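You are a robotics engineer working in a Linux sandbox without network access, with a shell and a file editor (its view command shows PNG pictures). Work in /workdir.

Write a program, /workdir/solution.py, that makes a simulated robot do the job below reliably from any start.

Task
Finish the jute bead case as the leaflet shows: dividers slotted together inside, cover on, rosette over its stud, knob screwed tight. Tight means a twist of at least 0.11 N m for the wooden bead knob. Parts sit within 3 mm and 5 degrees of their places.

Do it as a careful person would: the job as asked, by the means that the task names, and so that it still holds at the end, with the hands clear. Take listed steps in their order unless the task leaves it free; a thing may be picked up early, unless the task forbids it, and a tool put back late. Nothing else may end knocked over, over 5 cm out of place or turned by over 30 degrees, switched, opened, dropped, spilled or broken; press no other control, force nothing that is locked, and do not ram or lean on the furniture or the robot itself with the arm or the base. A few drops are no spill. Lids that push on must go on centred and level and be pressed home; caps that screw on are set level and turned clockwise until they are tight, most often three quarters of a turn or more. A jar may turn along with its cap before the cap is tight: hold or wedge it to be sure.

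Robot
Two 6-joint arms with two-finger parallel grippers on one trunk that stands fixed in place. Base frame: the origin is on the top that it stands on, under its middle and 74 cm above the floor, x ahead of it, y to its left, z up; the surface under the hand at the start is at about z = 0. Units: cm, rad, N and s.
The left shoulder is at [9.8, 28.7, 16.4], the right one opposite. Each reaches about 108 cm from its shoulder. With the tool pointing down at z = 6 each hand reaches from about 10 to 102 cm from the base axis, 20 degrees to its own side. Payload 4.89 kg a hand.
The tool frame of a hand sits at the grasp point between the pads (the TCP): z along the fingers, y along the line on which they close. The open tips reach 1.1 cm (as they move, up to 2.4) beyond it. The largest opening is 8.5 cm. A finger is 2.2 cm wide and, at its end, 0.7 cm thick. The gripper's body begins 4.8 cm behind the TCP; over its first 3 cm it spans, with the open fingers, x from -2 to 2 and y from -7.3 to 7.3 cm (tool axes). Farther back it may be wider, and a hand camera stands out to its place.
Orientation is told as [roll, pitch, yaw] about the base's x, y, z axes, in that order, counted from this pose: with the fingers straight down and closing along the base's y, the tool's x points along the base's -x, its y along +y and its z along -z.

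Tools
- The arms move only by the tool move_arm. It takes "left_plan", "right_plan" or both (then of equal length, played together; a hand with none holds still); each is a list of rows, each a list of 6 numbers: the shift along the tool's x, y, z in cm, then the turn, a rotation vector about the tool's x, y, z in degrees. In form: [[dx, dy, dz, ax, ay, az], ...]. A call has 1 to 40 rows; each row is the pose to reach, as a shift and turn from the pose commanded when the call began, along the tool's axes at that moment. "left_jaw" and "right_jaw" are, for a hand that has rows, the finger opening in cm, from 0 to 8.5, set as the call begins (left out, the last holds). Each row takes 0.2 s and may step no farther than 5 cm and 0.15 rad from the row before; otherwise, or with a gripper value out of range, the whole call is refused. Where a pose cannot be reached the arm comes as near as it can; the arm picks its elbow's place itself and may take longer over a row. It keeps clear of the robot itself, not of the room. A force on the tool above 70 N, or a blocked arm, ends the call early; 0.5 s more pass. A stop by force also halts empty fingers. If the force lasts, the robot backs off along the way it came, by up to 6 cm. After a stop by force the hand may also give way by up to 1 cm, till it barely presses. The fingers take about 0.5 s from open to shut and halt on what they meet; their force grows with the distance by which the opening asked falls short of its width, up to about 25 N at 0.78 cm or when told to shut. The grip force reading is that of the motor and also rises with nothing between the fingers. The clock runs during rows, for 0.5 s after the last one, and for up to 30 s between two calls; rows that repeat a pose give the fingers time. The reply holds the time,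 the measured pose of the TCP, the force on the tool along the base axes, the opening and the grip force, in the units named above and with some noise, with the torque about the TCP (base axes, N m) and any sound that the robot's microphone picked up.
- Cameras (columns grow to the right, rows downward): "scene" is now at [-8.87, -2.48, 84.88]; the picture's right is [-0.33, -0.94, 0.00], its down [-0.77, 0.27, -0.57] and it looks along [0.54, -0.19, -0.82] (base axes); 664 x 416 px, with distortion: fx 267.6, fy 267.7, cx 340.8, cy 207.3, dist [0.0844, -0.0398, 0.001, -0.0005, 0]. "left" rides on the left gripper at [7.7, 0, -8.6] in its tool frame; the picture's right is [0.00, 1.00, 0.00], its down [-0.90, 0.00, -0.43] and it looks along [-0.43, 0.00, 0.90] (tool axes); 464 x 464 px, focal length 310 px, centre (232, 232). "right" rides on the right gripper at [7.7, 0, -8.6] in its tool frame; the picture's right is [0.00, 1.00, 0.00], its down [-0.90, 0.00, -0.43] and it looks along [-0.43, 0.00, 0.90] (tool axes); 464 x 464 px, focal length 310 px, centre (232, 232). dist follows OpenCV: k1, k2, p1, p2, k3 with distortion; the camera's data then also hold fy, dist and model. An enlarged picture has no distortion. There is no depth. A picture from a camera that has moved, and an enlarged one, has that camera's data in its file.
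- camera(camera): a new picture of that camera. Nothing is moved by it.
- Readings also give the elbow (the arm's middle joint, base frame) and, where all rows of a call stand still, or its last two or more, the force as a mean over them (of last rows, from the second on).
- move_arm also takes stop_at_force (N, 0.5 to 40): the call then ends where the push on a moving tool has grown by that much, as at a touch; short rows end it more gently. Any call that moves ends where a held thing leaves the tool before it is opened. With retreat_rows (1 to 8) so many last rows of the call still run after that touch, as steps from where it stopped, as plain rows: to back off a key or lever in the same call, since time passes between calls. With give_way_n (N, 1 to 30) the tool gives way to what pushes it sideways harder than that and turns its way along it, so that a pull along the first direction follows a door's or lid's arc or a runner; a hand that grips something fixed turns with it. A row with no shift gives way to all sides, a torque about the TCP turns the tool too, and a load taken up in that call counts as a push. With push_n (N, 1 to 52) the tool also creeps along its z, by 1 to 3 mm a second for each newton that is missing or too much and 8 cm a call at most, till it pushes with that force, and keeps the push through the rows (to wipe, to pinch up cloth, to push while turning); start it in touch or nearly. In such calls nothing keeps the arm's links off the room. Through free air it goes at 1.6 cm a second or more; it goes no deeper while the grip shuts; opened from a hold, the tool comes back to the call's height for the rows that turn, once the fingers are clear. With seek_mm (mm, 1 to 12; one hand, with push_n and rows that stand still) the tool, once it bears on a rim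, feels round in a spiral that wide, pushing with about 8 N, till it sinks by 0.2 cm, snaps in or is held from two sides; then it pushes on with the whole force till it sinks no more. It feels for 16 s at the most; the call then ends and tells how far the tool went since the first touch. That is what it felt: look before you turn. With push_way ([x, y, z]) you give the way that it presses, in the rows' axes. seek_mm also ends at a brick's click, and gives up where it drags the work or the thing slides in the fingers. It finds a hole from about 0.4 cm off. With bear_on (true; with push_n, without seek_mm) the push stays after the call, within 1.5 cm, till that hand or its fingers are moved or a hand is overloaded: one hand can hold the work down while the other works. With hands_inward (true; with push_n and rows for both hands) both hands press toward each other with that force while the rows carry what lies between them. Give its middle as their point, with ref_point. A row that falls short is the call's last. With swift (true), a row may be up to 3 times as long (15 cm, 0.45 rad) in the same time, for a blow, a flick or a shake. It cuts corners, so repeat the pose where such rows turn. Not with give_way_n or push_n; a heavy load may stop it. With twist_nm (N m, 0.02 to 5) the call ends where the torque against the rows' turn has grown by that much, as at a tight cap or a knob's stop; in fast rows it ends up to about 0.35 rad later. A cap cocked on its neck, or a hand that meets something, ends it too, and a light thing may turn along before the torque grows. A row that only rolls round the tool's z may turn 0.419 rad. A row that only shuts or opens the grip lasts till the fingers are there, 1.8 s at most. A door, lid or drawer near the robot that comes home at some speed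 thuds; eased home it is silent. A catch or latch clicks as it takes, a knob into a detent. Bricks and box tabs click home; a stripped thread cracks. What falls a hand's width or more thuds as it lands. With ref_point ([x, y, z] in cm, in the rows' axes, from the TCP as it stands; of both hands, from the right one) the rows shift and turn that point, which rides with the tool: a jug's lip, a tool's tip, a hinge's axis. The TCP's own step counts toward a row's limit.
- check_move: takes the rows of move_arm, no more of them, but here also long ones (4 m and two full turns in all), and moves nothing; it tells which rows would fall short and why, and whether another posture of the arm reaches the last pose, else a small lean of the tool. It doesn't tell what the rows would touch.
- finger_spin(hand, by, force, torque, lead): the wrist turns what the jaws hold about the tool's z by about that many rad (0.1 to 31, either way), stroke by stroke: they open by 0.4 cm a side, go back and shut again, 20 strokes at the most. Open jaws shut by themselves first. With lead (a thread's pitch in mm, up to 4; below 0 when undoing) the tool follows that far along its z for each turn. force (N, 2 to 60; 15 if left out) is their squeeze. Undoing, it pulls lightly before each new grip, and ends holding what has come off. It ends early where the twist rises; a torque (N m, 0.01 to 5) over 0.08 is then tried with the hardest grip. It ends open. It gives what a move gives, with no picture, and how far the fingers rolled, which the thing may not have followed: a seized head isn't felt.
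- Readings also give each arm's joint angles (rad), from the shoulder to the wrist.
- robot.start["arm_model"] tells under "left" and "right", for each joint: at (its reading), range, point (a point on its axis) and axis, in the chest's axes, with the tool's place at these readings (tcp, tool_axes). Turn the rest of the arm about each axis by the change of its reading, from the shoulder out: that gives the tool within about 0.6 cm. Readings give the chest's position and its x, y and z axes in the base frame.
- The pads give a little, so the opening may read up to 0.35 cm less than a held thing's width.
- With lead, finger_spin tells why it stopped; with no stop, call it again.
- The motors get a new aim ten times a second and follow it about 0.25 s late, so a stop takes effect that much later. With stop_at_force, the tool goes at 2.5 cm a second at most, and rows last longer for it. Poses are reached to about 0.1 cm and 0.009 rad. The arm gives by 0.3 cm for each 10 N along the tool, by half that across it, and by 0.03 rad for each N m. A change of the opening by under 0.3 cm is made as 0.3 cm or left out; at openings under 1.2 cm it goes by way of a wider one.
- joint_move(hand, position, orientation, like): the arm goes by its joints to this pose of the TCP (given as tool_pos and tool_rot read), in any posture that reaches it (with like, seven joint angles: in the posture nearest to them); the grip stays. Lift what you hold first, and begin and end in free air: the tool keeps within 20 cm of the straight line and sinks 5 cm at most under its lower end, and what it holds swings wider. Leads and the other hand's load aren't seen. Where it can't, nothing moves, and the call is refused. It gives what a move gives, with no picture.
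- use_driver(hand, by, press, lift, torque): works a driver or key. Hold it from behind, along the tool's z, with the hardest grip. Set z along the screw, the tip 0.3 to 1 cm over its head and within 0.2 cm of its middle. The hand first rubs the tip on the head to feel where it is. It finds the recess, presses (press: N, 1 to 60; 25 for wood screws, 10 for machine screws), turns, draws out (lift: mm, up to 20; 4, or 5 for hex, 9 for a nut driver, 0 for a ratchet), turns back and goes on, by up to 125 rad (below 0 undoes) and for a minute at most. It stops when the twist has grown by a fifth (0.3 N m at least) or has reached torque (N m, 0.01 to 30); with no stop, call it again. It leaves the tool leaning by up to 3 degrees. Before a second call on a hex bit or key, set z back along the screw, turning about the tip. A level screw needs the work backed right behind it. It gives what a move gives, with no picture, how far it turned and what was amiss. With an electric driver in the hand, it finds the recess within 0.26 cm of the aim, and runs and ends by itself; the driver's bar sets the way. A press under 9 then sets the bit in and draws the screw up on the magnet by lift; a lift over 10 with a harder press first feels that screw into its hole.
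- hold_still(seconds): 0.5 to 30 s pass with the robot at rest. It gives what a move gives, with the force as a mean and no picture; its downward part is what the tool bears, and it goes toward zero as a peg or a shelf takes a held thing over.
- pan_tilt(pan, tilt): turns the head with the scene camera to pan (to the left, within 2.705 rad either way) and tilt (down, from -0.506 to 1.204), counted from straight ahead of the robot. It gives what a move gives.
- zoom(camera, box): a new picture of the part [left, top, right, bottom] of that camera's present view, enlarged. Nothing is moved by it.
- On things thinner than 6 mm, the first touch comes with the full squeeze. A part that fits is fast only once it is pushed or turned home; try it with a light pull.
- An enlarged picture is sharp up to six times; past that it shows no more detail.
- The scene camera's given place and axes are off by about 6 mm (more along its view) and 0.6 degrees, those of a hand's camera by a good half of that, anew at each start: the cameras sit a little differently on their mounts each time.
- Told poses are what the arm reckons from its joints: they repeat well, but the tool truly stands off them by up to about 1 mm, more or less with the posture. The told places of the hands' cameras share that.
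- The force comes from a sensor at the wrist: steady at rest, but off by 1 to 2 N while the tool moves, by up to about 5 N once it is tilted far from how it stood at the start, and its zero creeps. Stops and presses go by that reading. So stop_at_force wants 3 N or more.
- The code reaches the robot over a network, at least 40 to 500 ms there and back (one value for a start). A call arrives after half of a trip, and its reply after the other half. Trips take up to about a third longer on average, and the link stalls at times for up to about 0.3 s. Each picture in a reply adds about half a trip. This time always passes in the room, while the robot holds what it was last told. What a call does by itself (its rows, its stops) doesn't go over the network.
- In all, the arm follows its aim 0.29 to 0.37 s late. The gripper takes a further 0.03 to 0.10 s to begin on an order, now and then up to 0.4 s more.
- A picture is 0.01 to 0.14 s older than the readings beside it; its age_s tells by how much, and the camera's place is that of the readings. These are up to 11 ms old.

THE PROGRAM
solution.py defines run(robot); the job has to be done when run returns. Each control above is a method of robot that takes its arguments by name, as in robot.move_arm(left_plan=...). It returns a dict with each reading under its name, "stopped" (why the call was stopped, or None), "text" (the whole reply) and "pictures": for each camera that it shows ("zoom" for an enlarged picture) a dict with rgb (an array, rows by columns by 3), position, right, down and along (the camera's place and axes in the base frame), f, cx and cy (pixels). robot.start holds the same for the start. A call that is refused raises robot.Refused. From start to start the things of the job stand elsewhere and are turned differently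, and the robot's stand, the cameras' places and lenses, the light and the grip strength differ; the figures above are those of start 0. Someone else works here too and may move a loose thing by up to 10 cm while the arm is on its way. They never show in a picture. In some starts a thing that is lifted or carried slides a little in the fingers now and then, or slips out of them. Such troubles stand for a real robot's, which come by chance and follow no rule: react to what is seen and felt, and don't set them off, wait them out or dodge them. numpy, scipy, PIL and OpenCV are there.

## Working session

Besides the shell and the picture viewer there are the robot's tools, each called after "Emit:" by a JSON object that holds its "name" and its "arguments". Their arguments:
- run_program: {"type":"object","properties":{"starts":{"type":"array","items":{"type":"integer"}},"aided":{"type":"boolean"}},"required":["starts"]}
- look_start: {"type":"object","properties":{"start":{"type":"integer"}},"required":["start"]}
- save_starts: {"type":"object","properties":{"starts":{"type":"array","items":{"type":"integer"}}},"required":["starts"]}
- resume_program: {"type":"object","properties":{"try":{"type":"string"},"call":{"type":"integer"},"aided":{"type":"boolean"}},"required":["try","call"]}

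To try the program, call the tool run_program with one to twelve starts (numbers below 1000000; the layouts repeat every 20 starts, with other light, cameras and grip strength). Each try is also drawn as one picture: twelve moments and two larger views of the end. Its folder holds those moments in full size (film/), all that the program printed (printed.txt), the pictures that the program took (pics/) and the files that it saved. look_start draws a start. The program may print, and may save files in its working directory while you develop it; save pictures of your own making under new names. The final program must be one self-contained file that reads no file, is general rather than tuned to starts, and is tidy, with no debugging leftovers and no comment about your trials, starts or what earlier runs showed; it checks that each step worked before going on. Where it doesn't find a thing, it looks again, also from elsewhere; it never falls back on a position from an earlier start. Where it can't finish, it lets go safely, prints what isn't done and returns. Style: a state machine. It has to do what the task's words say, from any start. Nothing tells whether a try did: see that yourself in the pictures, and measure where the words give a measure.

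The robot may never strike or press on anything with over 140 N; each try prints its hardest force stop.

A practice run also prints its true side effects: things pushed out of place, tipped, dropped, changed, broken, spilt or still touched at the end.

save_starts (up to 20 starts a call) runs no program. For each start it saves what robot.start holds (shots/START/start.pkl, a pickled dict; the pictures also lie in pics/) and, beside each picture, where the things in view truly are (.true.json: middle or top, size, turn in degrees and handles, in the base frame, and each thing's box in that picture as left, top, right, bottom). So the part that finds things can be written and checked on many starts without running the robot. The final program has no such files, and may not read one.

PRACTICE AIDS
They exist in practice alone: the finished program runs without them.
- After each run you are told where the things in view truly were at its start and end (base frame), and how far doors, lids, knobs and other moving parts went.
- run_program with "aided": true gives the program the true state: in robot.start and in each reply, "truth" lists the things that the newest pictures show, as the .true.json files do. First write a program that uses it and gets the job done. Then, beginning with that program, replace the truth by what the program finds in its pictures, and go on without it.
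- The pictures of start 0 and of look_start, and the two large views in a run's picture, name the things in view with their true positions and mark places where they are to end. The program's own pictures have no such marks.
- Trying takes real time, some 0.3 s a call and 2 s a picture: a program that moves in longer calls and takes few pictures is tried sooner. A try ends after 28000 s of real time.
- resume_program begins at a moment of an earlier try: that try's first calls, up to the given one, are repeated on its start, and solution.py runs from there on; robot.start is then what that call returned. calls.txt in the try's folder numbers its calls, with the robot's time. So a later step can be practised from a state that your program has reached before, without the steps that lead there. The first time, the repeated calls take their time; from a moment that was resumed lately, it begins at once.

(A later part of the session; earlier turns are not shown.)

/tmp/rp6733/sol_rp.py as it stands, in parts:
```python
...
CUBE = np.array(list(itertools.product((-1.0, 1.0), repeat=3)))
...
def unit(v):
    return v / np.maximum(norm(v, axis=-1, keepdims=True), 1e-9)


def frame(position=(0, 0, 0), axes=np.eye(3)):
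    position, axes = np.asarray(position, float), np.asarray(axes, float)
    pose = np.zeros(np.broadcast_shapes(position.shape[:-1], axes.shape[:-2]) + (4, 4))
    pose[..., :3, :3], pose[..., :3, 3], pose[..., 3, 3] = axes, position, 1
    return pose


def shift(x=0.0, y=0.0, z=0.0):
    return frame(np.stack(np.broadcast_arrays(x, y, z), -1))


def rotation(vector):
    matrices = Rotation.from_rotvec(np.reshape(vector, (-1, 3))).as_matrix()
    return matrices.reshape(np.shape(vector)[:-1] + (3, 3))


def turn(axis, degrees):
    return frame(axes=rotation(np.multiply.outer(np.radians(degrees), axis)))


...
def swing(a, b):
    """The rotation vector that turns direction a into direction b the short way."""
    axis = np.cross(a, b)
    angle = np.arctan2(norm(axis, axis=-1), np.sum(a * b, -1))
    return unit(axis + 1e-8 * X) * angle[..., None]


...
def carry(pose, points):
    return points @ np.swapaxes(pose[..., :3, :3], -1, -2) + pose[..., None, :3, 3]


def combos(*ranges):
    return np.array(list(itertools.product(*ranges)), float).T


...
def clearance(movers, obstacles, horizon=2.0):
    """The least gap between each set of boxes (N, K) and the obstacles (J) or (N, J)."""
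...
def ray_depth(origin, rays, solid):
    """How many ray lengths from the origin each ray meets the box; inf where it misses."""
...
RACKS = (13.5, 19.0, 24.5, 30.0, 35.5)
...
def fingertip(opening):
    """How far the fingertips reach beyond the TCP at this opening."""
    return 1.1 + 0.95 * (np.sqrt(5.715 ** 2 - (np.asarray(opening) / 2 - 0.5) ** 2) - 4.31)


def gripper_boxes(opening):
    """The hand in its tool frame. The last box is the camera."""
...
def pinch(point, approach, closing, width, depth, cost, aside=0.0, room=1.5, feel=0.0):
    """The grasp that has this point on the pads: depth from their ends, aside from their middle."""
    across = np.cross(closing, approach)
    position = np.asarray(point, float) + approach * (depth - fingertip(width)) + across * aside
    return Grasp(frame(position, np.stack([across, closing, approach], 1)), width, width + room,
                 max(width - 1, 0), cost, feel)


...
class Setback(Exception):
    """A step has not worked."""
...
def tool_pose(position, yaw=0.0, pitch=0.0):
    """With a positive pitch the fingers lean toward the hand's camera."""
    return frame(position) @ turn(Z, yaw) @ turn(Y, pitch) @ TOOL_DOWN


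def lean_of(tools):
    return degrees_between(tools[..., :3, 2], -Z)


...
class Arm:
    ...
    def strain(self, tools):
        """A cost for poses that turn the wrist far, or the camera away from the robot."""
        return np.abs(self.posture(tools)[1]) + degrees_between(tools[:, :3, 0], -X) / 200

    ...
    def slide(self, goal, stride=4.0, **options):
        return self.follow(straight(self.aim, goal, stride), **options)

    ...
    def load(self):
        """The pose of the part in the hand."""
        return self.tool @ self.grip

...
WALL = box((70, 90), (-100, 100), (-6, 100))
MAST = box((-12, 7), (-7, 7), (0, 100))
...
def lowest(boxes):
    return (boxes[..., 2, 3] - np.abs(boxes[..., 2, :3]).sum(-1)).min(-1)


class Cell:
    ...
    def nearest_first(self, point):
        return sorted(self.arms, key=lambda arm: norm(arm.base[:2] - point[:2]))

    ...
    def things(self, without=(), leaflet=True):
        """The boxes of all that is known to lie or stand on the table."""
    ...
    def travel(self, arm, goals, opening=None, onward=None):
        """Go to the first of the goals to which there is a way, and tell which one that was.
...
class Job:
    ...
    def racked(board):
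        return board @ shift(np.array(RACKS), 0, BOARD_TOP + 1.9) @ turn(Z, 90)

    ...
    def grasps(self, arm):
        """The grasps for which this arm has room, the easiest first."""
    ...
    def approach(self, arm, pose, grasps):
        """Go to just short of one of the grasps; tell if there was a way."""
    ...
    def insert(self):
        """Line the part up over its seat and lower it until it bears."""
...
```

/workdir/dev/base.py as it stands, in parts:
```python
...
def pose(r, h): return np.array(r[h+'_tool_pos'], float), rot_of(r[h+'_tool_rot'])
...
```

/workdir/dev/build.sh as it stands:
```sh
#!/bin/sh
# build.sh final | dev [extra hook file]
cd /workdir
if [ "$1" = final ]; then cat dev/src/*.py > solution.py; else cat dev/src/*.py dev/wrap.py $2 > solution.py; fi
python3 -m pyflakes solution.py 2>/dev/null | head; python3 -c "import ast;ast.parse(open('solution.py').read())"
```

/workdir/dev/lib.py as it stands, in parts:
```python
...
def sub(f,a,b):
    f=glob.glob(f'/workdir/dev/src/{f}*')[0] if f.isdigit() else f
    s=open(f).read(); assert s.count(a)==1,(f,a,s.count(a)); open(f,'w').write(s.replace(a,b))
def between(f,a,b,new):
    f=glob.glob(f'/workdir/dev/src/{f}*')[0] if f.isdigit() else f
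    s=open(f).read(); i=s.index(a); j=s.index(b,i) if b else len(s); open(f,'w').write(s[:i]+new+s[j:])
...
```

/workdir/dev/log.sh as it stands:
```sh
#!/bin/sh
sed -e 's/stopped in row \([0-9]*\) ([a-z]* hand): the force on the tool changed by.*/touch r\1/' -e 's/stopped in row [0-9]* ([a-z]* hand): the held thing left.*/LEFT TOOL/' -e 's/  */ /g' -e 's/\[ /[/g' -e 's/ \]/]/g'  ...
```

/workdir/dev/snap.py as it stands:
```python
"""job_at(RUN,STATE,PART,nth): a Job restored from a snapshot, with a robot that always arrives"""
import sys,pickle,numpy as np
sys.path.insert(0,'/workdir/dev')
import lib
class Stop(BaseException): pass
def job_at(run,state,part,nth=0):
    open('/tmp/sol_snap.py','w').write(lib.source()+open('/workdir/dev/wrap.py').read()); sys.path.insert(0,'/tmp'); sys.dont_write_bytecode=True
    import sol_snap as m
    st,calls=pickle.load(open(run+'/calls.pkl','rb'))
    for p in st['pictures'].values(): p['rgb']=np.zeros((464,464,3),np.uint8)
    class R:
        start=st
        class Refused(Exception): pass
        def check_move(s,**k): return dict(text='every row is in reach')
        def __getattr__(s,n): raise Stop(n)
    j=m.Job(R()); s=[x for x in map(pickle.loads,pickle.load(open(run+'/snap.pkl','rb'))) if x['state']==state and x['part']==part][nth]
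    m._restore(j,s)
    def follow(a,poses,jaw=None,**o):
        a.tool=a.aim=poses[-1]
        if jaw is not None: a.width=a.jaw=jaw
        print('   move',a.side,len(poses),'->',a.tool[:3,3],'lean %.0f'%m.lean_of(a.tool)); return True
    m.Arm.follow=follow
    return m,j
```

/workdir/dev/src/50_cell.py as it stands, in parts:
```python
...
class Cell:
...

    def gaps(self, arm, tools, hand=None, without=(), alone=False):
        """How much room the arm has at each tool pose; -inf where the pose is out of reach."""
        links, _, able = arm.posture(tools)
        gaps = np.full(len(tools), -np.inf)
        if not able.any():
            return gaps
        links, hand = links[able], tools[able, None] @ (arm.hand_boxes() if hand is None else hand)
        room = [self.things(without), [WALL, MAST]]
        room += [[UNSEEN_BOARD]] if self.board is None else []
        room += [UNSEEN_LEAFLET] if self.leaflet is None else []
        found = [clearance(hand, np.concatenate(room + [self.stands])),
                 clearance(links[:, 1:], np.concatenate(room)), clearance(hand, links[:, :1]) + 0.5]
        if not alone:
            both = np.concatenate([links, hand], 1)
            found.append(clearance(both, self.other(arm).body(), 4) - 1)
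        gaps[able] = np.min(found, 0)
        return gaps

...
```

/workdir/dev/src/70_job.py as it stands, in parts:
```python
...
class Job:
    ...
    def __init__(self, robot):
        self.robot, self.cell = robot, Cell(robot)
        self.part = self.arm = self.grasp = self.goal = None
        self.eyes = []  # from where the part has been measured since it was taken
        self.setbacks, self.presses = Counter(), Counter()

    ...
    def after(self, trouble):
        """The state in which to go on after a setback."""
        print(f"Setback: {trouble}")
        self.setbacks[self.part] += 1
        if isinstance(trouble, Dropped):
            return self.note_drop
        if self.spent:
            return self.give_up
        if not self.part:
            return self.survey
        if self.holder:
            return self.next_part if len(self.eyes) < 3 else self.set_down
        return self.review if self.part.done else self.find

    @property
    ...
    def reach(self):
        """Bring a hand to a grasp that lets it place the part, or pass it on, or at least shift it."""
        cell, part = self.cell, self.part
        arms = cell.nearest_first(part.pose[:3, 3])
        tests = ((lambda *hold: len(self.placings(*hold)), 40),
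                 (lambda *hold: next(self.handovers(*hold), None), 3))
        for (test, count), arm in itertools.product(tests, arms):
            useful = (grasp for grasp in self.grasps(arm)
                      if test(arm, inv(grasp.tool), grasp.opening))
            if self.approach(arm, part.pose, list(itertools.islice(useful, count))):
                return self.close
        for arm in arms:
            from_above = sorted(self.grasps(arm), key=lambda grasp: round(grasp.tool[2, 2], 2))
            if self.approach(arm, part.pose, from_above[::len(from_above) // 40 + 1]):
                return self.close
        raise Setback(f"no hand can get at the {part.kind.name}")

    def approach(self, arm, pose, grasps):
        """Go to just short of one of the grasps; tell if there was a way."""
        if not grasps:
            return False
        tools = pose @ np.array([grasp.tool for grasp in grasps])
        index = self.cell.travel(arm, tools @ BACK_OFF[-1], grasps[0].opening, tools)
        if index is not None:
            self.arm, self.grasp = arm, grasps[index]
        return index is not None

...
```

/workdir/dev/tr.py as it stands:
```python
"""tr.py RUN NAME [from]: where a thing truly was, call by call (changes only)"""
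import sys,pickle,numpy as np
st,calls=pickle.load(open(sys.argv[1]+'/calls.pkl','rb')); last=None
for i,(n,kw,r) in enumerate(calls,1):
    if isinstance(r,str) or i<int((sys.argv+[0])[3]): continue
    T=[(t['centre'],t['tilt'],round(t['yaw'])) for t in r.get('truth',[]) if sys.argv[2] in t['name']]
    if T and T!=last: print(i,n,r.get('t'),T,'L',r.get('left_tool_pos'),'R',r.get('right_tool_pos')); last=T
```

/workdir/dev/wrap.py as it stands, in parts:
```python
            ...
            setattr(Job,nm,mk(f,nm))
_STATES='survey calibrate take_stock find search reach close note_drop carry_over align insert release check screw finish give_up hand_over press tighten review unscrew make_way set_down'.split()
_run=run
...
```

View /workdir/pics/a.png

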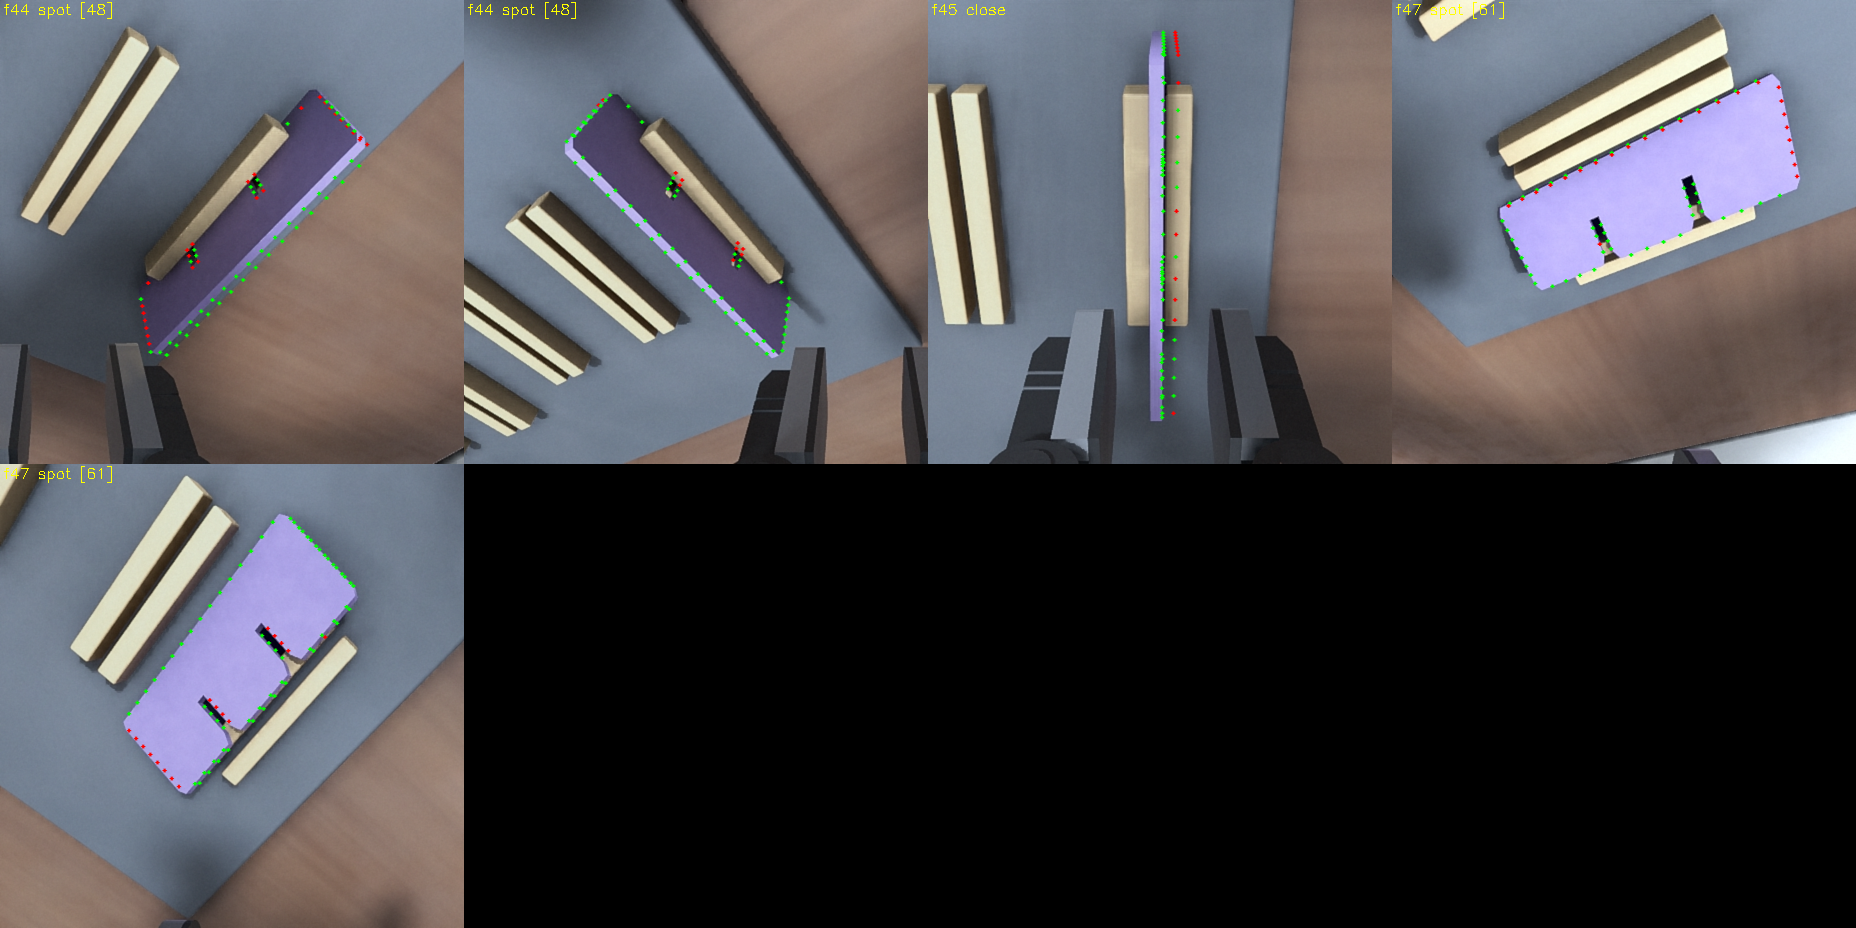

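```bash
cd /workdir && cat > /tmp/e.py <<'E'
import sys; sys.path.insert(0,'dev')
from lib import sub,between
sub('70','''        raise Setback(f"no hand can get at the {part.kind.name}")

''','''        return self.drag

    def drag(self):
        """Pull a part that no hand can grasp toward open ground, with shut fingers on top of it."""
        cell, part = self.cell, self.part
        spots = part.pose @ shift(np.array([0, 0.5, -0.5]) * part.kind.shape.radius)
        yaws, pitches = combos(range(-135, 181, 45), (0, 25, -25, 45))
        touches = np.concatenate(frame(spots[:, None, :3, 3] + 0.4 * Z)
                                 @ tool_pose((0, 0, 0), yaws, pitches) @ shift(z=-fingertip(0)))
        for way, arm in itertools.product(cell.ways_out(part), cell.nearest_first(spots[0, :3, 3])):
            goals = touches
            for share in np.linspace(0, 1, 6):
                gaps = cell.gaps(arm, frame(share * way) @ goals, gripper_boxes(0), [part], True)
                goals = goals[gaps > 0]
            goals = goals[np.argsort(lean_of(goals) / 20 + arm.strain(goals), kind="stable")]
            if cell.travel(arm, shift(z=4) @ goals[:6], 0.0, goals) is not None:
                arm.slide(shift(z=-4.6) @ arm.aim, 0.4, stop_at_force=3)
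                arm.slide(frame(way) @ arm.aim, 0.4, push_n=4, push_way=list(-arm.aim[2, :3]))
                arm.slide(shift(z=5) @ arm.aim, 2.0)
                part.pose = frame(way) @ part.pose
                raise Setback(f"the {part.kind.name} had to be dragged free")
        raise Setback(f"no hand can get at the {part.kind.name}")

''')
sub('50','''    def gaps(self''','''    def ways_out(self, part):
        """Level shifts that slide the part clear of what is round it; the best come first."""
        boxes = shift(z=0.3) @ part.pose @ part.kind.shape.boxes
        around = np.concatenate([self.things([part]), self.stands, [MAST, WALL]])
        around = around[around[:, 2, 3] + np.abs(around[:, 2, :3]).sum(1) > lowest(boxes)]
        ways = np.arange(1, 13)[:, None, None] * turn(Z, np.arange(0, 360, 10))[:, :3, 0]
        room = clearance(frame(ways).reshape(-1, 1, 4, 4) @ boxes, around, 3).reshape(12, -1)
        free = np.cumprod(room > min(clearance(boxes[None], around)[0], 0) - 0.05, 0)
        merit = (free * (room + 3) - norm(ways, axis=2) / 20).ravel()
        return ways.reshape(-1, 3)[np.argsort(-merit)[:min(free.sum(), 24):3]]

    def gaps(self''')
# count mishaps since the part was taken from the table
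sub('70','''        if self.holder:
            return self.next_part if len(self.eyes) < 3 else self.set_down
''','''        if self.holder:
            self.fumbles += 1
            return self.next_part if self.fumbles < 3 else self.set_down
''')
sub('70','''        self.eyes = []  # from where the part has been measured since it was taken
''','''        self.eyes, self.fumbles = [], 0  # the side views and the setbacks in the present grasp
''')
sub('70','''        self.eyes = []
        if giver:''','''        self.eyes, self.fumbles = [], 0
        if giver:''')
E
python3 /tmp/e.py; sed -i "s/press tighten review/press drag review/" dev/wrap.py; cat dev/resume.py; cat > /tmp/t3.py <<'E'
import sys,time; sys.path.insert(0,'dev')
import snap,numpy as np
m,j=snap.job_at('runs/026_start36','reach',4,1)
c=j.cell
print(j.part.pose[:3,3]); t=time.time(); print(c.ways_out(j.part),time.time()-t)
try: j.drag()
except BaseException as e: print(repr(e),time.time()-t)
E
python3 /tmp/t3.py
```

```text
"""resume.py RUN STATE PARTINDEX [nth] [hookfile]: build solution.py to resume at that state; prints the call number"""
import sys,pickle,os,subprocess
sys.path.insert(0,'/workdir/dev')
run,state,part=sys.argv[1:4]; nth=int(sys.argv[4]) if len(sys.argv)>4 else 0
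if not os.path.exists(run+'/snap.pkl'): sys.exit('no snap')
snaps=[pickle.loads(s) for s in pickle.load(open(run+'/snap.pkl','rb'))]
st,calls=pickle.load(open(run+'/calls.pkl','rb'))
s=[x for x in snaps if x['state']==state and x['part']==int(part)][nth]
off=sum(1 for l in open(run+'/calls.txt') if l[0].isdigit())-len(calls)
open('/tmp/hook_res.py','w').write('_RESUME='+repr(pickle.dumps((st,s)))+'\n'+(open(sys.argv[5]).read() if len(sys.argv)>5 else ''))
subprocess.run(['/workdir/dev/build.sh','dev','/tmp/hook_res.py']); print('resume',run,'call',s['n']+off,'(offset',off,')')
[32.54 24.02  1.67]
[[ 12.     0.     0.  ]
 [-11.     0.     0.  ]
 [ -0.94  -0.34   0.  ]
 [ -0.98  -0.17   0.  ]
 [  1.97  -0.35   0.  ]
 [ -2.     0.     0.  ]
 [ -0.98   0.17   0.  ]
 [ -3.     0.     0.  ]] 0.0050106048583984375
   move left 10 -> [35.1  24.06  8.51] lean 0
   move left 12 -> [35.1  24.06  3.91] lean 0
   move left 31 -> [47.1  24.06  3.91] lean 0
   move left 3 -> [47.1  24.06  8.91] lean 0
Setback('the short divider had to be dragged free') 0.04879331588745117
```

```bash
cd /workdir && cat > /tmp/e.py <<'E'
import sys; sys.path.insert(0,'dev')
from lib import sub,between
sub('70','''            goals = goals[np.argsort(lean_of(goals) / 20 + arm.strain(goals), kind="stable")]
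''','''            leading = goals[:, :3, 3] @ unit(way)
            goals = goals[np.argsort(lean_of(goals) / 10 + arm.strain(goals) - leading / 4)]
''')
sub('50','@ boxes, around, 3).reshape(12, -1)','@ boxes, around).reshape(12, -1)')
E
python3 /tmp/e.py; python3 dev/resume.py runs/026_start36 reach 4 1
```

```text
resume runs/026_start36 call 227 (offset 0 )
```

Emit:
{"name": "resume_program", "arguments": {"try": "runs/026_start36", "call": 227, "aided": true}}

```text
start 36: the program ran to its end; ended at 791 s after 210 calls; force stops 0; side effects: none; picture: runs/027_start36/film.png
truly, at the start (base frame, cm): long card divider middle [32.5, 4.0, 2.8], turned 0.0 degrees; long card divider middle [32.5, 9.5, 2.8], turned 0.0 degrees; short card divider middle [32.5, 15.0, 2.8], turned 0.0 degrees; short card divider middle [32.5, 20.5, 2.8], turned 0.0 degrees; short card divider middle [32.5, 26.0, 2.8], turned 0.0 degrees; bead case cover middle [34.1, -25.7, 3.2], turned -178.0 degrees; wooden bead knob middle [38.1, -42.1, 1.9], turned 92.0 degrees; bead case leaflet middle [58.8, -15.7, 13.3], turned -90.0 degrees; jute bead case middle [32.5, -9.5, 3.5], turned -90.0 degrees; project board middle [32.5, -9.5, 1.4], turned -90.0 degrees
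truly, at the end (base frame, cm): long card divider middle [34.3, -9.4, 3.3], turned -90.0 degrees; long card divider middle [30.9, -9.4, 3.3], turned -90.0 degrees; short card divider middle [32.5, -13.2, 3.3], turned 0.0 degrees; short card divider middle [32.5, -9.4, 3.3], turned 0.0 degrees; short card divider middle [34.7, 23.3, 1.5], turned 0.0 degrees; bead case cover middle [34.1, -25.6, 3.2], turned -178.0 degrees; pierced rosette middle [24.8, -44.7, 1.4], turned 87.0 degrees; wooden bead knob middle [38.1, -42.0, 1.9], turned 92.0 degrees; bead case leaflet middle [58.8, -15.7, 13.3], turned -90.0 degrees; jute bead case middle [32.6, -9.4, 3.5], turned -90.0 degrees; project board middle [32.5, -9.4, 1.4], turned -90.0 degrees
setbacks 9 | Not done: short divider, cover, rosette, knob.
```

```bash
cd /workdir && W=200 dev/log.sh runs/027_start36 | head -24; python3 dev/tr.py runs/027_start36 "short" 2>&1 | head -20
```

```text
[reach] [drag]  #3 left [35.12, 24.0, 4.38] F [-0.2, -1.1, 0.9] w 0.0 touch r13
Setback: the short divider had to be dragged free
[find]  #11 f0 spot [0, -2, -4, -8, -16, -17] short x2 sup 0.34 st 0.44 [10 9]/[37 43] UNSEEN sc -0 [36.5 23.83 1.66] tilt 69.2 yaw -178.4 ERR [3.4 0.03 -0.04] T 111 yaw 1
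[search]  #20 f1 spot [68, 59, 43, 34, 34, 25] short x3 sup 0.88 st 0.00 [23 46 31]/[46 68 47] sc 68 [33.07 23.72 1.72] tilt 110.7 yaw 1.6 ERR [-0.03 -0.08 0.02] T 111 yaw 1
 #26 f2 spot [61] short x2 sup 1.02 st 0.00 [38 50]/[57 67] sc 62 [33.07 23.73 1.69] tilt 110.6 yaw 1.7 ERR [-0.03 -0.07 -0.01] T 111 yaw 1
[reach] [drag]  #29 left [35.62, 23.83, 4.32] F [-0.2, -0.9, 1.0] w 0.0 touch r13
Setback: the short divider had to be dragged free
[find]  #37 f3 spot [-3, -3, -5, -6, -6, -6] short x2 sup 0.29 st 0.38 [11 5]/[41 39] UNSEEN sc -3 [36.87 23.83 1.73] tilt 79.0 yaw 7.0 ERR [3.07 0.43 -0.47] T 93 yaw 7
[search]  #46 f4 spot [66, 61, 56, 41, 39, 28] short x3 sup 0.80 st 0.00 [35 43 27]/[60 75 50] sc 66 [33.83 23.37 2.28] tilt 88.7 yaw 7.4 ERR [0.03 -0.03 0.08] T 93 yaw 7
 #52 f5 spot [77, 77, 55, 46] short x2 sup 1.09 st 0.00 [54 56]/[71 74] sc 78 [33.74 23.4 2.26] tilt 92.2 yaw 7.6 ERR [-0.06 -0. 0.06] T 93 yaw 7
[reach] [close]  #55 f6 close short x1 sup 1.28 st 0.00 [53]/[59] sc 40 [33.78 23.36 2.26] tilt 92.2 yaw 7.6 ERR [-0.02 -0.04 0.06] T 93 yaw 7
 #59 left [37.99, 23.85, 9.2] F [-0.6, -0.6, -1.0] w 2.85 LEFT TOOL
Setback: the short divider slipped out of the left hand
[note_drop] [search]  #70 f7 spot [77, 53, 31] short x3 sup 0.89 st 0.00 [49 27 35]/[70 52 55] sc 77 [34.16 23.71 1.63] tilt 108.2 yaw -178.5 ERR [-0.04 0.01 0.03] T 110 yaw 1
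 #76 f8 spot [62, 60] short x2 sup 0.99 st 0.00 [45 46]/[59 72] sc 63 [34.18 23.68 1.7] tilt 113.0 yaw -178.4 ERR [-0.02 -0.02 0.1] T 110 yaw 1
[reach] [drag]  #79 left [36.77, 23.77, 4.29] F [-0.2, -1.1, 1.4] w 0.0 touch r13
Setback: the short divider had to be dragged free
[find]  #87 f9 spot [5, 3, 3, 3, 1, -1] short x2 sup 0.42 st 0.33 [12 16]/[41 55] UNSEEN sc 6 [37.7 23.47 1.54] tilt 109.5 yaw -179.7 ERR [3.4 -0.03 -0.06] T 109 yaw 0
[search]  #96 f10 spot [65, 60, 36, 36, 29, 26] short x3 sup 0.82 st 0.00 [23 43 32]/[46 69 58] sc 65 [34.33 23.49 1.75] tilt 109.1 yaw 179.9 ERR [0.03 -0.01 0.15] T 109 yaw 0
 #102 f11 spot [57, 52] short x2 sup 0.96 st 0.00 [39 46]/[56 71] sc 57 [34.34 23.51 1.61] tilt 105.8 yaw -179.7 ERR [0.04 0.01 0.01] T 109 yaw 0
[reach] [drag]  #105 left [36.91, 23.52, 4.23] F [-0.1, -0.9, 1.1] w 0.0 touch r13
Setback: the short divider had to be dragged free
[find]  #113 f12 spot [6, 6, 4, 4, 4, 2] short x2 sup 0.44 st 0.33 [13 17]/[41 57] UNSEEN sc 7 [37.9 23.34 1.56] tilt 107.1 yaw 178.4 ERR [3.4 -0.16 -0.04] T 107 yaw -2
[search]  #122 f13 spot [64, 63, 37, 37, 22, 19] short x3 sup 0.81 st 0.00 [29 41 28]/[53 69 50] sc 64 [34.51 23.48 1.66] tilt 107.4 yaw 177.8 ERR [0.01 -0.02 0.06] T 107 yaw -2
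1 check_move None [([32.5, -13.2, 3.3], 1, 0), ([32.5, -9.4, 3.3], 0, 0), ([32.5, 24.1, 1.7], 112, 0)] L None R None
3 move_arm 421.9 [([32.5, -13.2, 3.3], 1, 0), ([32.5, -9.4, 3.3], 0, 0), ([32.5, 24.0, 1.7], 113, 0)] L [35.12, 24.0, 4.38] R [41.99, -25.06, 15.29]
4 move_arm 428.6 [([32.5, -13.2, 3.3], 1, 0), ([32.5, -9.4, 3.3], 0, 0), ([33.1, 23.8, 1.7], 111, 1)] L [46.12, 24.01, 2.8] R [41.99, -25.06, 15.29]
30 move_arm 474.3 [([32.5, -13.2, 3.3], 1, 0), ([32.5, -9.4, 3.3], 0, 0), ([33.8, 23.4, 2.2], 93, 7)] L [45.62, 23.89, 2.99] R [41.99, -25.06, 15.29]
58 move_arm 516.7 [([32.5, -13.2, 3.3], 1, 0), ([32.5, -9.4, 3.3], 0, 0), ([33.8, 23.4, 2.2], 92, 7)] L [38.01, 23.85, 3.39] R [41.99, -25.06, 15.29]
59 move_arm 518.6 [([32.5, -13.2, 3.3], 1, 0), ([32.5, -9.4, 3.3], 0, 0), ([34.2, 23.7, 1.6], 110, 1)] L [37.99, 23.85, 9.2] R [41.98, -25.05, 15.29]
80 move_arm 557.6 [([32.5, -13.2, 3.3], 1, 0), ([32.5, -9.4, 3.3], 0, 0), ([34.3, 23.5, 1.6], 109, 0)] L [45.73, 23.81, 3.01] R [41.99, -25.06, 15.29]
106 move_arm 606.8 [([32.5, -13.2, 3.3], 1, 0), ([32.5, -9.4, 3.3], 0, 0), ([34.5, 23.5, 1.6], 107, -2)] L [45.9, 23.57, 2.76] R [41.99, -25.06, 15.29]
132 move_arm 656.0 [([32.5, -13.2, 3.3], 1, 0), ([32.5, -9.4, 3.3], 0, 0), ([34.6, 23.3, 1.5], 106, 0)] L [46.11, 23.49, 2.86] R [41.99, -25.06, 15.29]
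153 move_arm 692.7 [([32.5, -13.2, 3.3], 1, 0), ([32.5, -9.4, 3.3], 0, 0), ([34.7, 23.3, 1.5], 106, 0)] L [46.28, 23.38, 2.66] R [41.99, -25.06, 15.29]
```

```bash
cd /workdir && cat > /tmp/e.py <<'E'
import sys; sys.path.insert(0,'dev')
from lib import sub,between
between('70','        return self.drag\n','    def approach(','''        return self.shove

    def shove(self):
        """Push a part that no hand can grasp toward open ground, with shut fingers."""
        cell, part = self.cell, self.part
        middle = part.pose[:3, 3]
        corners = np.vstack(carry(part.pose @ part.kind.shape.boxes, CUBE)) - middle
        aside, depth, yaw, pitch = combos((0, 0.6, -0.6, 1.2, -1.2), (0.8, 0.5, 0.25, 0.05),
                                          range(0, 360, 90), (0, 25, -25))
        tools = tool_pose(np.stack([0 * aside, aside, -depth], 1), yaw, pitch)
        tools = tools @ shift(z=-fingertip(0))
        for way, arm in itertools.product(cell.ways_out(part), cell.nearest_first(middle)):
            ahead = unit(way)
            starts = frame(middle + ahead * ((corners @ ahead).min() - 2),
                           rotation(Z * np.arctan2(way[1], way[0]))) @ tools
            starts = starts[np.argsort(np.abs(aside + pitch / 20) - 3 * depth + arm.strain(starts))]
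            strokes = frame(np.linspace(0 * way, way + ahead, 8))
            for stroke in strokes:
                gaps = cell.gaps(arm, stroke @ starts, gripper_boxes(0), [part], True)
                starts = starts[gaps > 0]
            if cell.travel(arm, shift(z=3) @ starts[:6], 0.0, strokes[-1] @ starts) is not None:
                arm.slide(shift(z=-3.2) @ arm.aim, 0.4, stop_at_force=3)
                arm.slide(strokes[-1] @ arm.aim, 0.5, stop_at_force=8)
                arm.slide(frame(5 * Z - ahead) @ arm.aim, 2.0)
                part.pose, part.near = None, middle + way
                raise Setback(f"the {part.kind.name} had to be pushed free")
        raise Setback(f"no hand can get at the {part.kind.name}")

''')
sub('70','np.abs(aside + pitch / 20) - 3 * depth + arm.strain(starts))]','costs + arm.strain(starts))]')
sub('70','''        tools = tools @ shift(z=-fingertip(0))
''','''        tools, costs = tools @ shift(z=-fingertip(0)), np.abs(aside) + np.abs(pitch) / 20 - 3 * depth
''')
E
python3 /tmp/e.py; sed -i "s/press drag review/press shove review/" dev/wrap.py; sed -i 's/j.drag/j.shove/' /tmp/t3.py; python3 /tmp/t3.py | tail -6; python3 dev/resume.py runs/026_start36 reach 4 1
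```

```text
 [ -3.     0.     0.  ]] 0.004068851470947266
   move left 10 -> [25.61 23.42  6.58] lean 0
   move left 9 -> [25.61 23.42  3.38] lean 0
   move left 24 -> [37.61 23.42  3.38] lean 0
   move left 3 -> [36.61 23.42  8.38] lean 0
Setback('the short divider had to be pushed free') 0.055837392807006836
resume runs/026_start36 call 227 (offset 0 )
```

Emit:
{"name": "resume_program", "arguments": {"try": "runs/026_start36", "call": 227, "aided": true}}

```text
start 36: the program ran to its end; ended at 630 s after 131 calls; force stops 0; side effects: none; picture: runs/028_start36/film.png
truly, at the start (base frame, cm): long card divider middle [32.5, 4.0, 2.8], turned 0.0 degrees; long card divider middle [32.5, 9.5, 2.8], turned 0.0 degrees; short card divider middle [32.5, 15.0, 2.8], turned 0.0 degrees; short card divider middle [32.5, 20.5, 2.8], turned 0.0 degrees; short card divider middle [32.5, 26.0, 2.8], turned 0.0 degrees; bead case cover middle [34.1, -25.7, 3.2], turned -178.0 degrees; wooden bead knob middle [38.1, -42.1, 1.9], turned 92.0 degrees; bead case leaflet middle [58.8, -15.7, 13.3], turned -90.0 degrees; jute bead case middle [32.5, -9.5, 3.5], turned -90.0 degrees; project board middle [32.5, -9.5, 1.4], turned -90.0 degrees
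truly, at the end (base frame, cm): long card divider middle [38.1, -9.7, 3.3], turned -95.0 degrees; long card divider middle [34.7, -9.3, 3.3], turned -96.0 degrees; short card divider middle [36.0, -13.2, 3.3], turned -5.0 degrees; short card divider middle [36.4, -9.5, 3.3], turned -6.0 degrees; short card divider middle [43.5, 22.7, 1.5], turned -5.0 degrees; bead case cover middle [36.4, -25.8, 3.2], turned 177.0 degrees; pierced rosette middle [25.4, -43.9, 1.4], turned 82.0 degrees; wooden bead knob middle [38.9, -42.5, 1.9], turned 87.0 degrees; bead case leaflet middle [58.8, -15.7, 13.3], turned -90.0 degrees; jute bead case middle [36.4, -9.5, 3.5], turned -96.0 degrees; project board middle [36.4, -9.5, 1.4], turned -95.0 degrees
setbacks 9 | Not done: short divider, cover, rosette, knob.
```

```bash
cd /workdir && W=200 dev/log.sh runs/028_start36 | head -14; python3 dev/tr.py runs/028_start36 "board" 2>&1 | head -8; python3 - <<'E'
import pickle
st,calls=pickle.load(open('/workdir/runs/028_start36/calls.pkl','rb'))
for n,k,r in calls[:6]:
    if n=='move_arm': print(r['t'],r['left_tool_pos'],r['left_wrist_force'],r['left_torque'],r['stopped'])
E
```

```text
[reach] [shove] Setback: the short divider had to be pushed free
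[find] [search]  #14 f0 spot [102, 68, 48, 44, 31] short x3 sup 0.96 st 0.00 [48 41 53]/[76 59 75] sc 102 [43.52 22.71 1.61] tilt 104.8 yaw 174.9 ERR [0.02 0.01 0.11] T 106 yaw -5
 #20 f1 spot [67] short x2 sup 0.96 st 0.00 [57 41]/[76 71] sc 67 [43.51 22.76 1.56] tilt 105.2 yaw 174.9 ERR [0.01 0.06 0.06] T 106 yaw -5
[reach] [close]  #23 f2 close short x1 sup 0.94 st 0.00 [39]/[59] sc 27 [43.45 22.68 1.56] tilt 105.2 yaw 175.0 ERR [-0.05 -0.02 0.06] T 106 yaw -5
 #25 left [47.62, 21.71, 3.69] F [-0.9, -1.1, 0.7] w 4.83 touch r9
Setback: the fingers did not get hold of the short divider
[find]  #33 f3 spot [56] short x2 sup 0.87 st 0.00 [51 37]/[71 72] sc 57 [43.49 22.67 1.54] tilt 105.2 yaw 175.2 ERR [-0.01 -0.03 0.04] T 106 yaw -5
[reach] [close]  #36 f4 close short x1 sup 0.91 st 0.00 [37]/[59] sc 25 [43.49 22.67 1.55] tilt 105.2 yaw 175.0 ERR [-0.01 -0.03 0.05] T 106 yaw -5
 #38 left [47.62, 21.72, 3.67] F [-1.3, -1.4, 0.9] w 4.83 touch r9
Setback: the fingers did not get hold of the short divider
[find]  #46 f5 spot [52, 39] short x2 sup 0.83 st 0.00 [40 42]/[71 71] sc 53 [43.46 22.74 1.48] tilt 105.3 yaw 174.3 ERR [-0.04 0.04 -0.02] T 106 yaw -5
[reach] [close]  #49 f6 close short x1 sup 0.95 st 0.00 [39]/[59] sc 27 [43.48 22.72 1.49] tilt 105.4 yaw 174.4 ERR [-0.02 0.02 -0.01] T 106 yaw -5
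 #51 left [47.56, 21.71, 3.7] F [-0.8, -0.6, 1.1] w 4.83 touch r9
Setback: the fingers did not get hold of the short divider
1 check_move None [([32.5, -9.4, 1.4], 0, -90)] L None R None
4 move_arm 427.5 [([36.4, -9.5, 1.4], 0, -95)] L [37.51, 23.33, 3.37] R [42.01, -25.08, 15.29]
418.6 [25.58, 23.43, 6.58] [-0.3, -0.7, -0.2] [0.1, -0.05, 0.0] None
421.4 [25.61, 23.42, 3.42] [-0.5, -0.6, 0.0] [0.07, -0.06, 0.0] None
427.5 [37.51, 23.33, 3.37] [-5.7, -1.5, 1.4] [0.06, -0.07, -0.04] None
429.1 [36.56, 23.39, 8.33] [-0.5, -0.4, -0.6] [0.06, -0.07, -0.02] None
```

```bash
cd /workdir && cat > dev/rest.py <<'E'
"""sample resting poses of a fallen part, and count those without a grasp"""
import sys,time,pickle,os; sys.path.insert(0,'/workdir/dev')
import snap,numpy as np
from scipy.optimize import linprog
def heights(m,boxes,pts):
    h=np.zeros(len(pts)); o=np.c_[pts,np.full(len(pts),30.)]
    for b in boxes: 
        d=m.ray_depth(o,np.tile([0,0,-1.],(len(pts),1)),b); h=np.maximum(h,np.where(np.isfinite(d),30-d,0))
    return h
def settle(m,boxes,xy,yaw,local,thick):
    """local: footprint points (n,2) of a plate whose normal is z"""
    R=m.turn(m.Z,yaw)[:3,:3]; base=R.copy()
    for it in range(6):
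        P=np.c_[local,np.full(len(local),-thick)]@R.T
        h=heights(m,boxes,P[:,:2]+xy)
        r=linprog([1,0,0],A_ub=-np.c_[np.ones(len(P)),P[:,:2]],b_ub=-h,bounds=[(0,20),(-1,1),(-1,1)])
        n=m.unit(np.array([-r.x[1],-r.x[2],1])); R=m.rotation(m.swing(m.Z,n))@base
    P=np.c_[local,np.full(len(local),-thick)]@R.T; h=heights(m,boxes,P[:,:2]+xy)
    z=(h-P[:,2]).max()
    if z>r.x[0]+thick/n[2]+0.15 or n[2]<0.75: return None
    return m.frame((*xy,z),R)
def sample(m,j,k,n,where):
    c=j.cell; rng=np.random.default_rng(k); out=[]
    for i,p in enumerate(c.parts[:5]): p.pose=c.board@p.place if i<k else j.racked(c.board)[i]; p.done=i<k
    part=j.part=c.parts[k]; part.pose=None; boxes=c.things(); half=part.kind.shape.boxes[0,0,0]
    local=m.combos(np.linspace(-half,half,50),np.linspace(-1.9,1.9,20)).T
    while len(out)<n:
        if where=='rack': lx,ly,yaw=m.RACKS[k]+rng.normal()*2,rng.normal()*.7,90+rng.normal()*8
        else: lx,ly,yaw=rng.uniform(-10,m.RACKS[k]),rng.normal()*3,rng.uniform(0,180)
        at=c.board@m.shift(lx,ly,0)@m.turn(m.Z,yaw)
        p=settle(m,boxes,at[:2,3],np.degrees(np.arctan2(at[1,0],at[0,0])),local,.15)
        if p is not None: out.append(p@m.turn(m.X,90))
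    return out
if __name__=='__main__':
    m,j=snap.job_at('runs/026_start36','reach',4,1); c=j.cell
    for where in ('rack','way'):
        for k in (0,1,2,4):
            f=f'/tmp/rest_{where}{k}.pkl'
            P=sample(m,j,k,0,where)
            if not os.path.exists(f): pickle.dump(sample(m,j,k,60,where),open(f,'wb'))
            P=pickle.load(open(f,'rb')); bad=[]; t=time.time(); rolled=0
            for p in P:
                j.part.pose=p; g=next((g for a in c.nearest_first(p[:3,3]) for g in j.grasps(a)),None)
                if g is None: l=np.linalg.inv(c.board)@p; bad.append('(%.1f %.1f z%.1f roll%.0f pitch%.0f yaw%.0f)'%(*l[:3,3],np.degrees(np.arcsin(abs(l[2,2]))),np.degrees(np.arcsin(abs(l[2,0]))),np.degrees(np.arctan2(l[1,0],l[0,0]))%180))
                else: rolled+=0.5<g.width<3.799 or g.width>3.801
            print(where,k,'no grasp',len(bad),'of',len(P),'rolled',rolled,'%.2fs'%((time.time()-t)/len(P)),*bad[:3])
E
timeout 570 python3 dev/rest.py
```

```text
rack 0 no grasp 23 of 60 rolled 0 0.10s (16.1 0.7 z2.1 roll0 pitch0 yaw84) (12.0 -0.4 z1.8 roll25 pitch0 yaw87) (16.2 -0.5 z2.1 roll0 pitch0 yaw93)
rack 1 no grasp 12 of 60 rolled 0 0.06s (17.9 0.4 z2.0 roll24 pitch1 yaw93) (20.2 0.0 z1.9 roll24 pitch1 yaw88) (17.4 -0.2 z1.8 roll23 pitch0 yaw90)
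rack 2 no grasp 24 of 60 rolled 0 0.09s (23.4 0.7 z2.0 roll26 pitch1 yaw88) (26.2 0.1 z1.8 roll17 pitch2 yaw98) (25.9 0.1 z1.8 roll25 pitch0 yaw92)
rack 4 no grasp 16 of 60 rolled 0 0.07s (36.8 -1.1 z1.8 roll25 pitch0 yaw90) (34.2 0.3 z1.8 roll25 pitch0 yaw89) (34.3 -0.2 z1.9 roll27 pitch0 yaw89)
way 0 no grasp 1 of 60 rolled 0 0.01s (12.5 4.2 z2.0 roll19 pitch3 yaw99)
way 1 no grasp 1 of 60 rolled 0 0.01s (17.9 0.8 z2.0 roll24 pitch1 yaw87)
way 2 no grasp 1 of 60 rolled 0 0.01s (22.8 0.9 z1.8 roll23 pitch0 yaw93)
way 4 no grasp 4 of 60 rolled 0 0.02s (14.7 0.7 z1.9 roll23 pitch2 yaw86) (12.4 -2.9 z2.0 roll24 pitch2 yaw86) (-2.2 -2.4 z5.4 roll0 pitch0 yaw173)
```

```bash
cd /workdir && cat > /tmp/e.py <<'E'
import sys; sys.path.insert(0,'dev')
from lib import sub,between
sub('30','''                                    room=1.0, feel=0.35))
    return grasps
''','''                                    room=1.0, feel=0.35))
        for x, way, roll, lean in itertools.product((half - 1.2, half - 0.2), (1, -1),
                                                    range(-28, 29, 7), (0, 15)):
            axes = (turn(Z, lean * way * side) @ turn(X, roll))[:3, :3]
            width, depth = np.abs(axes[:, 1:].T @ (0, 0, 3.8)[::1])[::-1]
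            grasps.append(pinch((x * way, 0, 0), axes[:, 1] * side, axes[:, 2] * closing, width,
                                depth / 2 + 0.06, 12 + abs(roll) / 3 + lean / 4, room=0.8, feel=0.3))
    return grasps
''')
E
python3 /tmp/e.py; timeout 570 python3 dev/rest.py
```

```text
rack 0 no grasp 9 of 60 rolled 9 0.11s (16.1 0.7 z2.1 roll0 pitch0 yaw84) (12.0 -0.4 z1.8 roll25 pitch0 yaw87) (16.2 -0.5 z2.1 roll0 pitch0 yaw93)
rack 1 no grasp 0 of 60 rolled 13 0.03s
rack 2 no grasp 13 of 60 rolled 11 0.12s (25.9 0.1 z1.8 roll25 pitch0 yaw92) (23.0 -0.8 z1.8 roll20 pitch2 yaw86) (23.0 0.3 z1.8 roll23 pitch0 yaw89)
rack 4 no grasp 1 of 60 rolled 15 0.04s (40.0 1.5 z0.7 roll17 pitch0 yaw91)
way 0 no grasp 0 of 60 rolled 1 0.01s
way 1 no grasp 0 of 60 rolled 0 0.01s
way 2 no grasp 1 of 60 rolled 0 0.02s (22.8 0.9 z1.8 roll23 pitch0 yaw93)
way 4 no grasp 3 of 60 rolled 1 0.03s (14.7 0.7 z1.9 roll23 pitch2 yaw86) (12.4 -2.9 z2.0 roll24 pitch2 yaw86) (-2.2 -2.4 z5.4 roll0 pitch0 yaw173)
```

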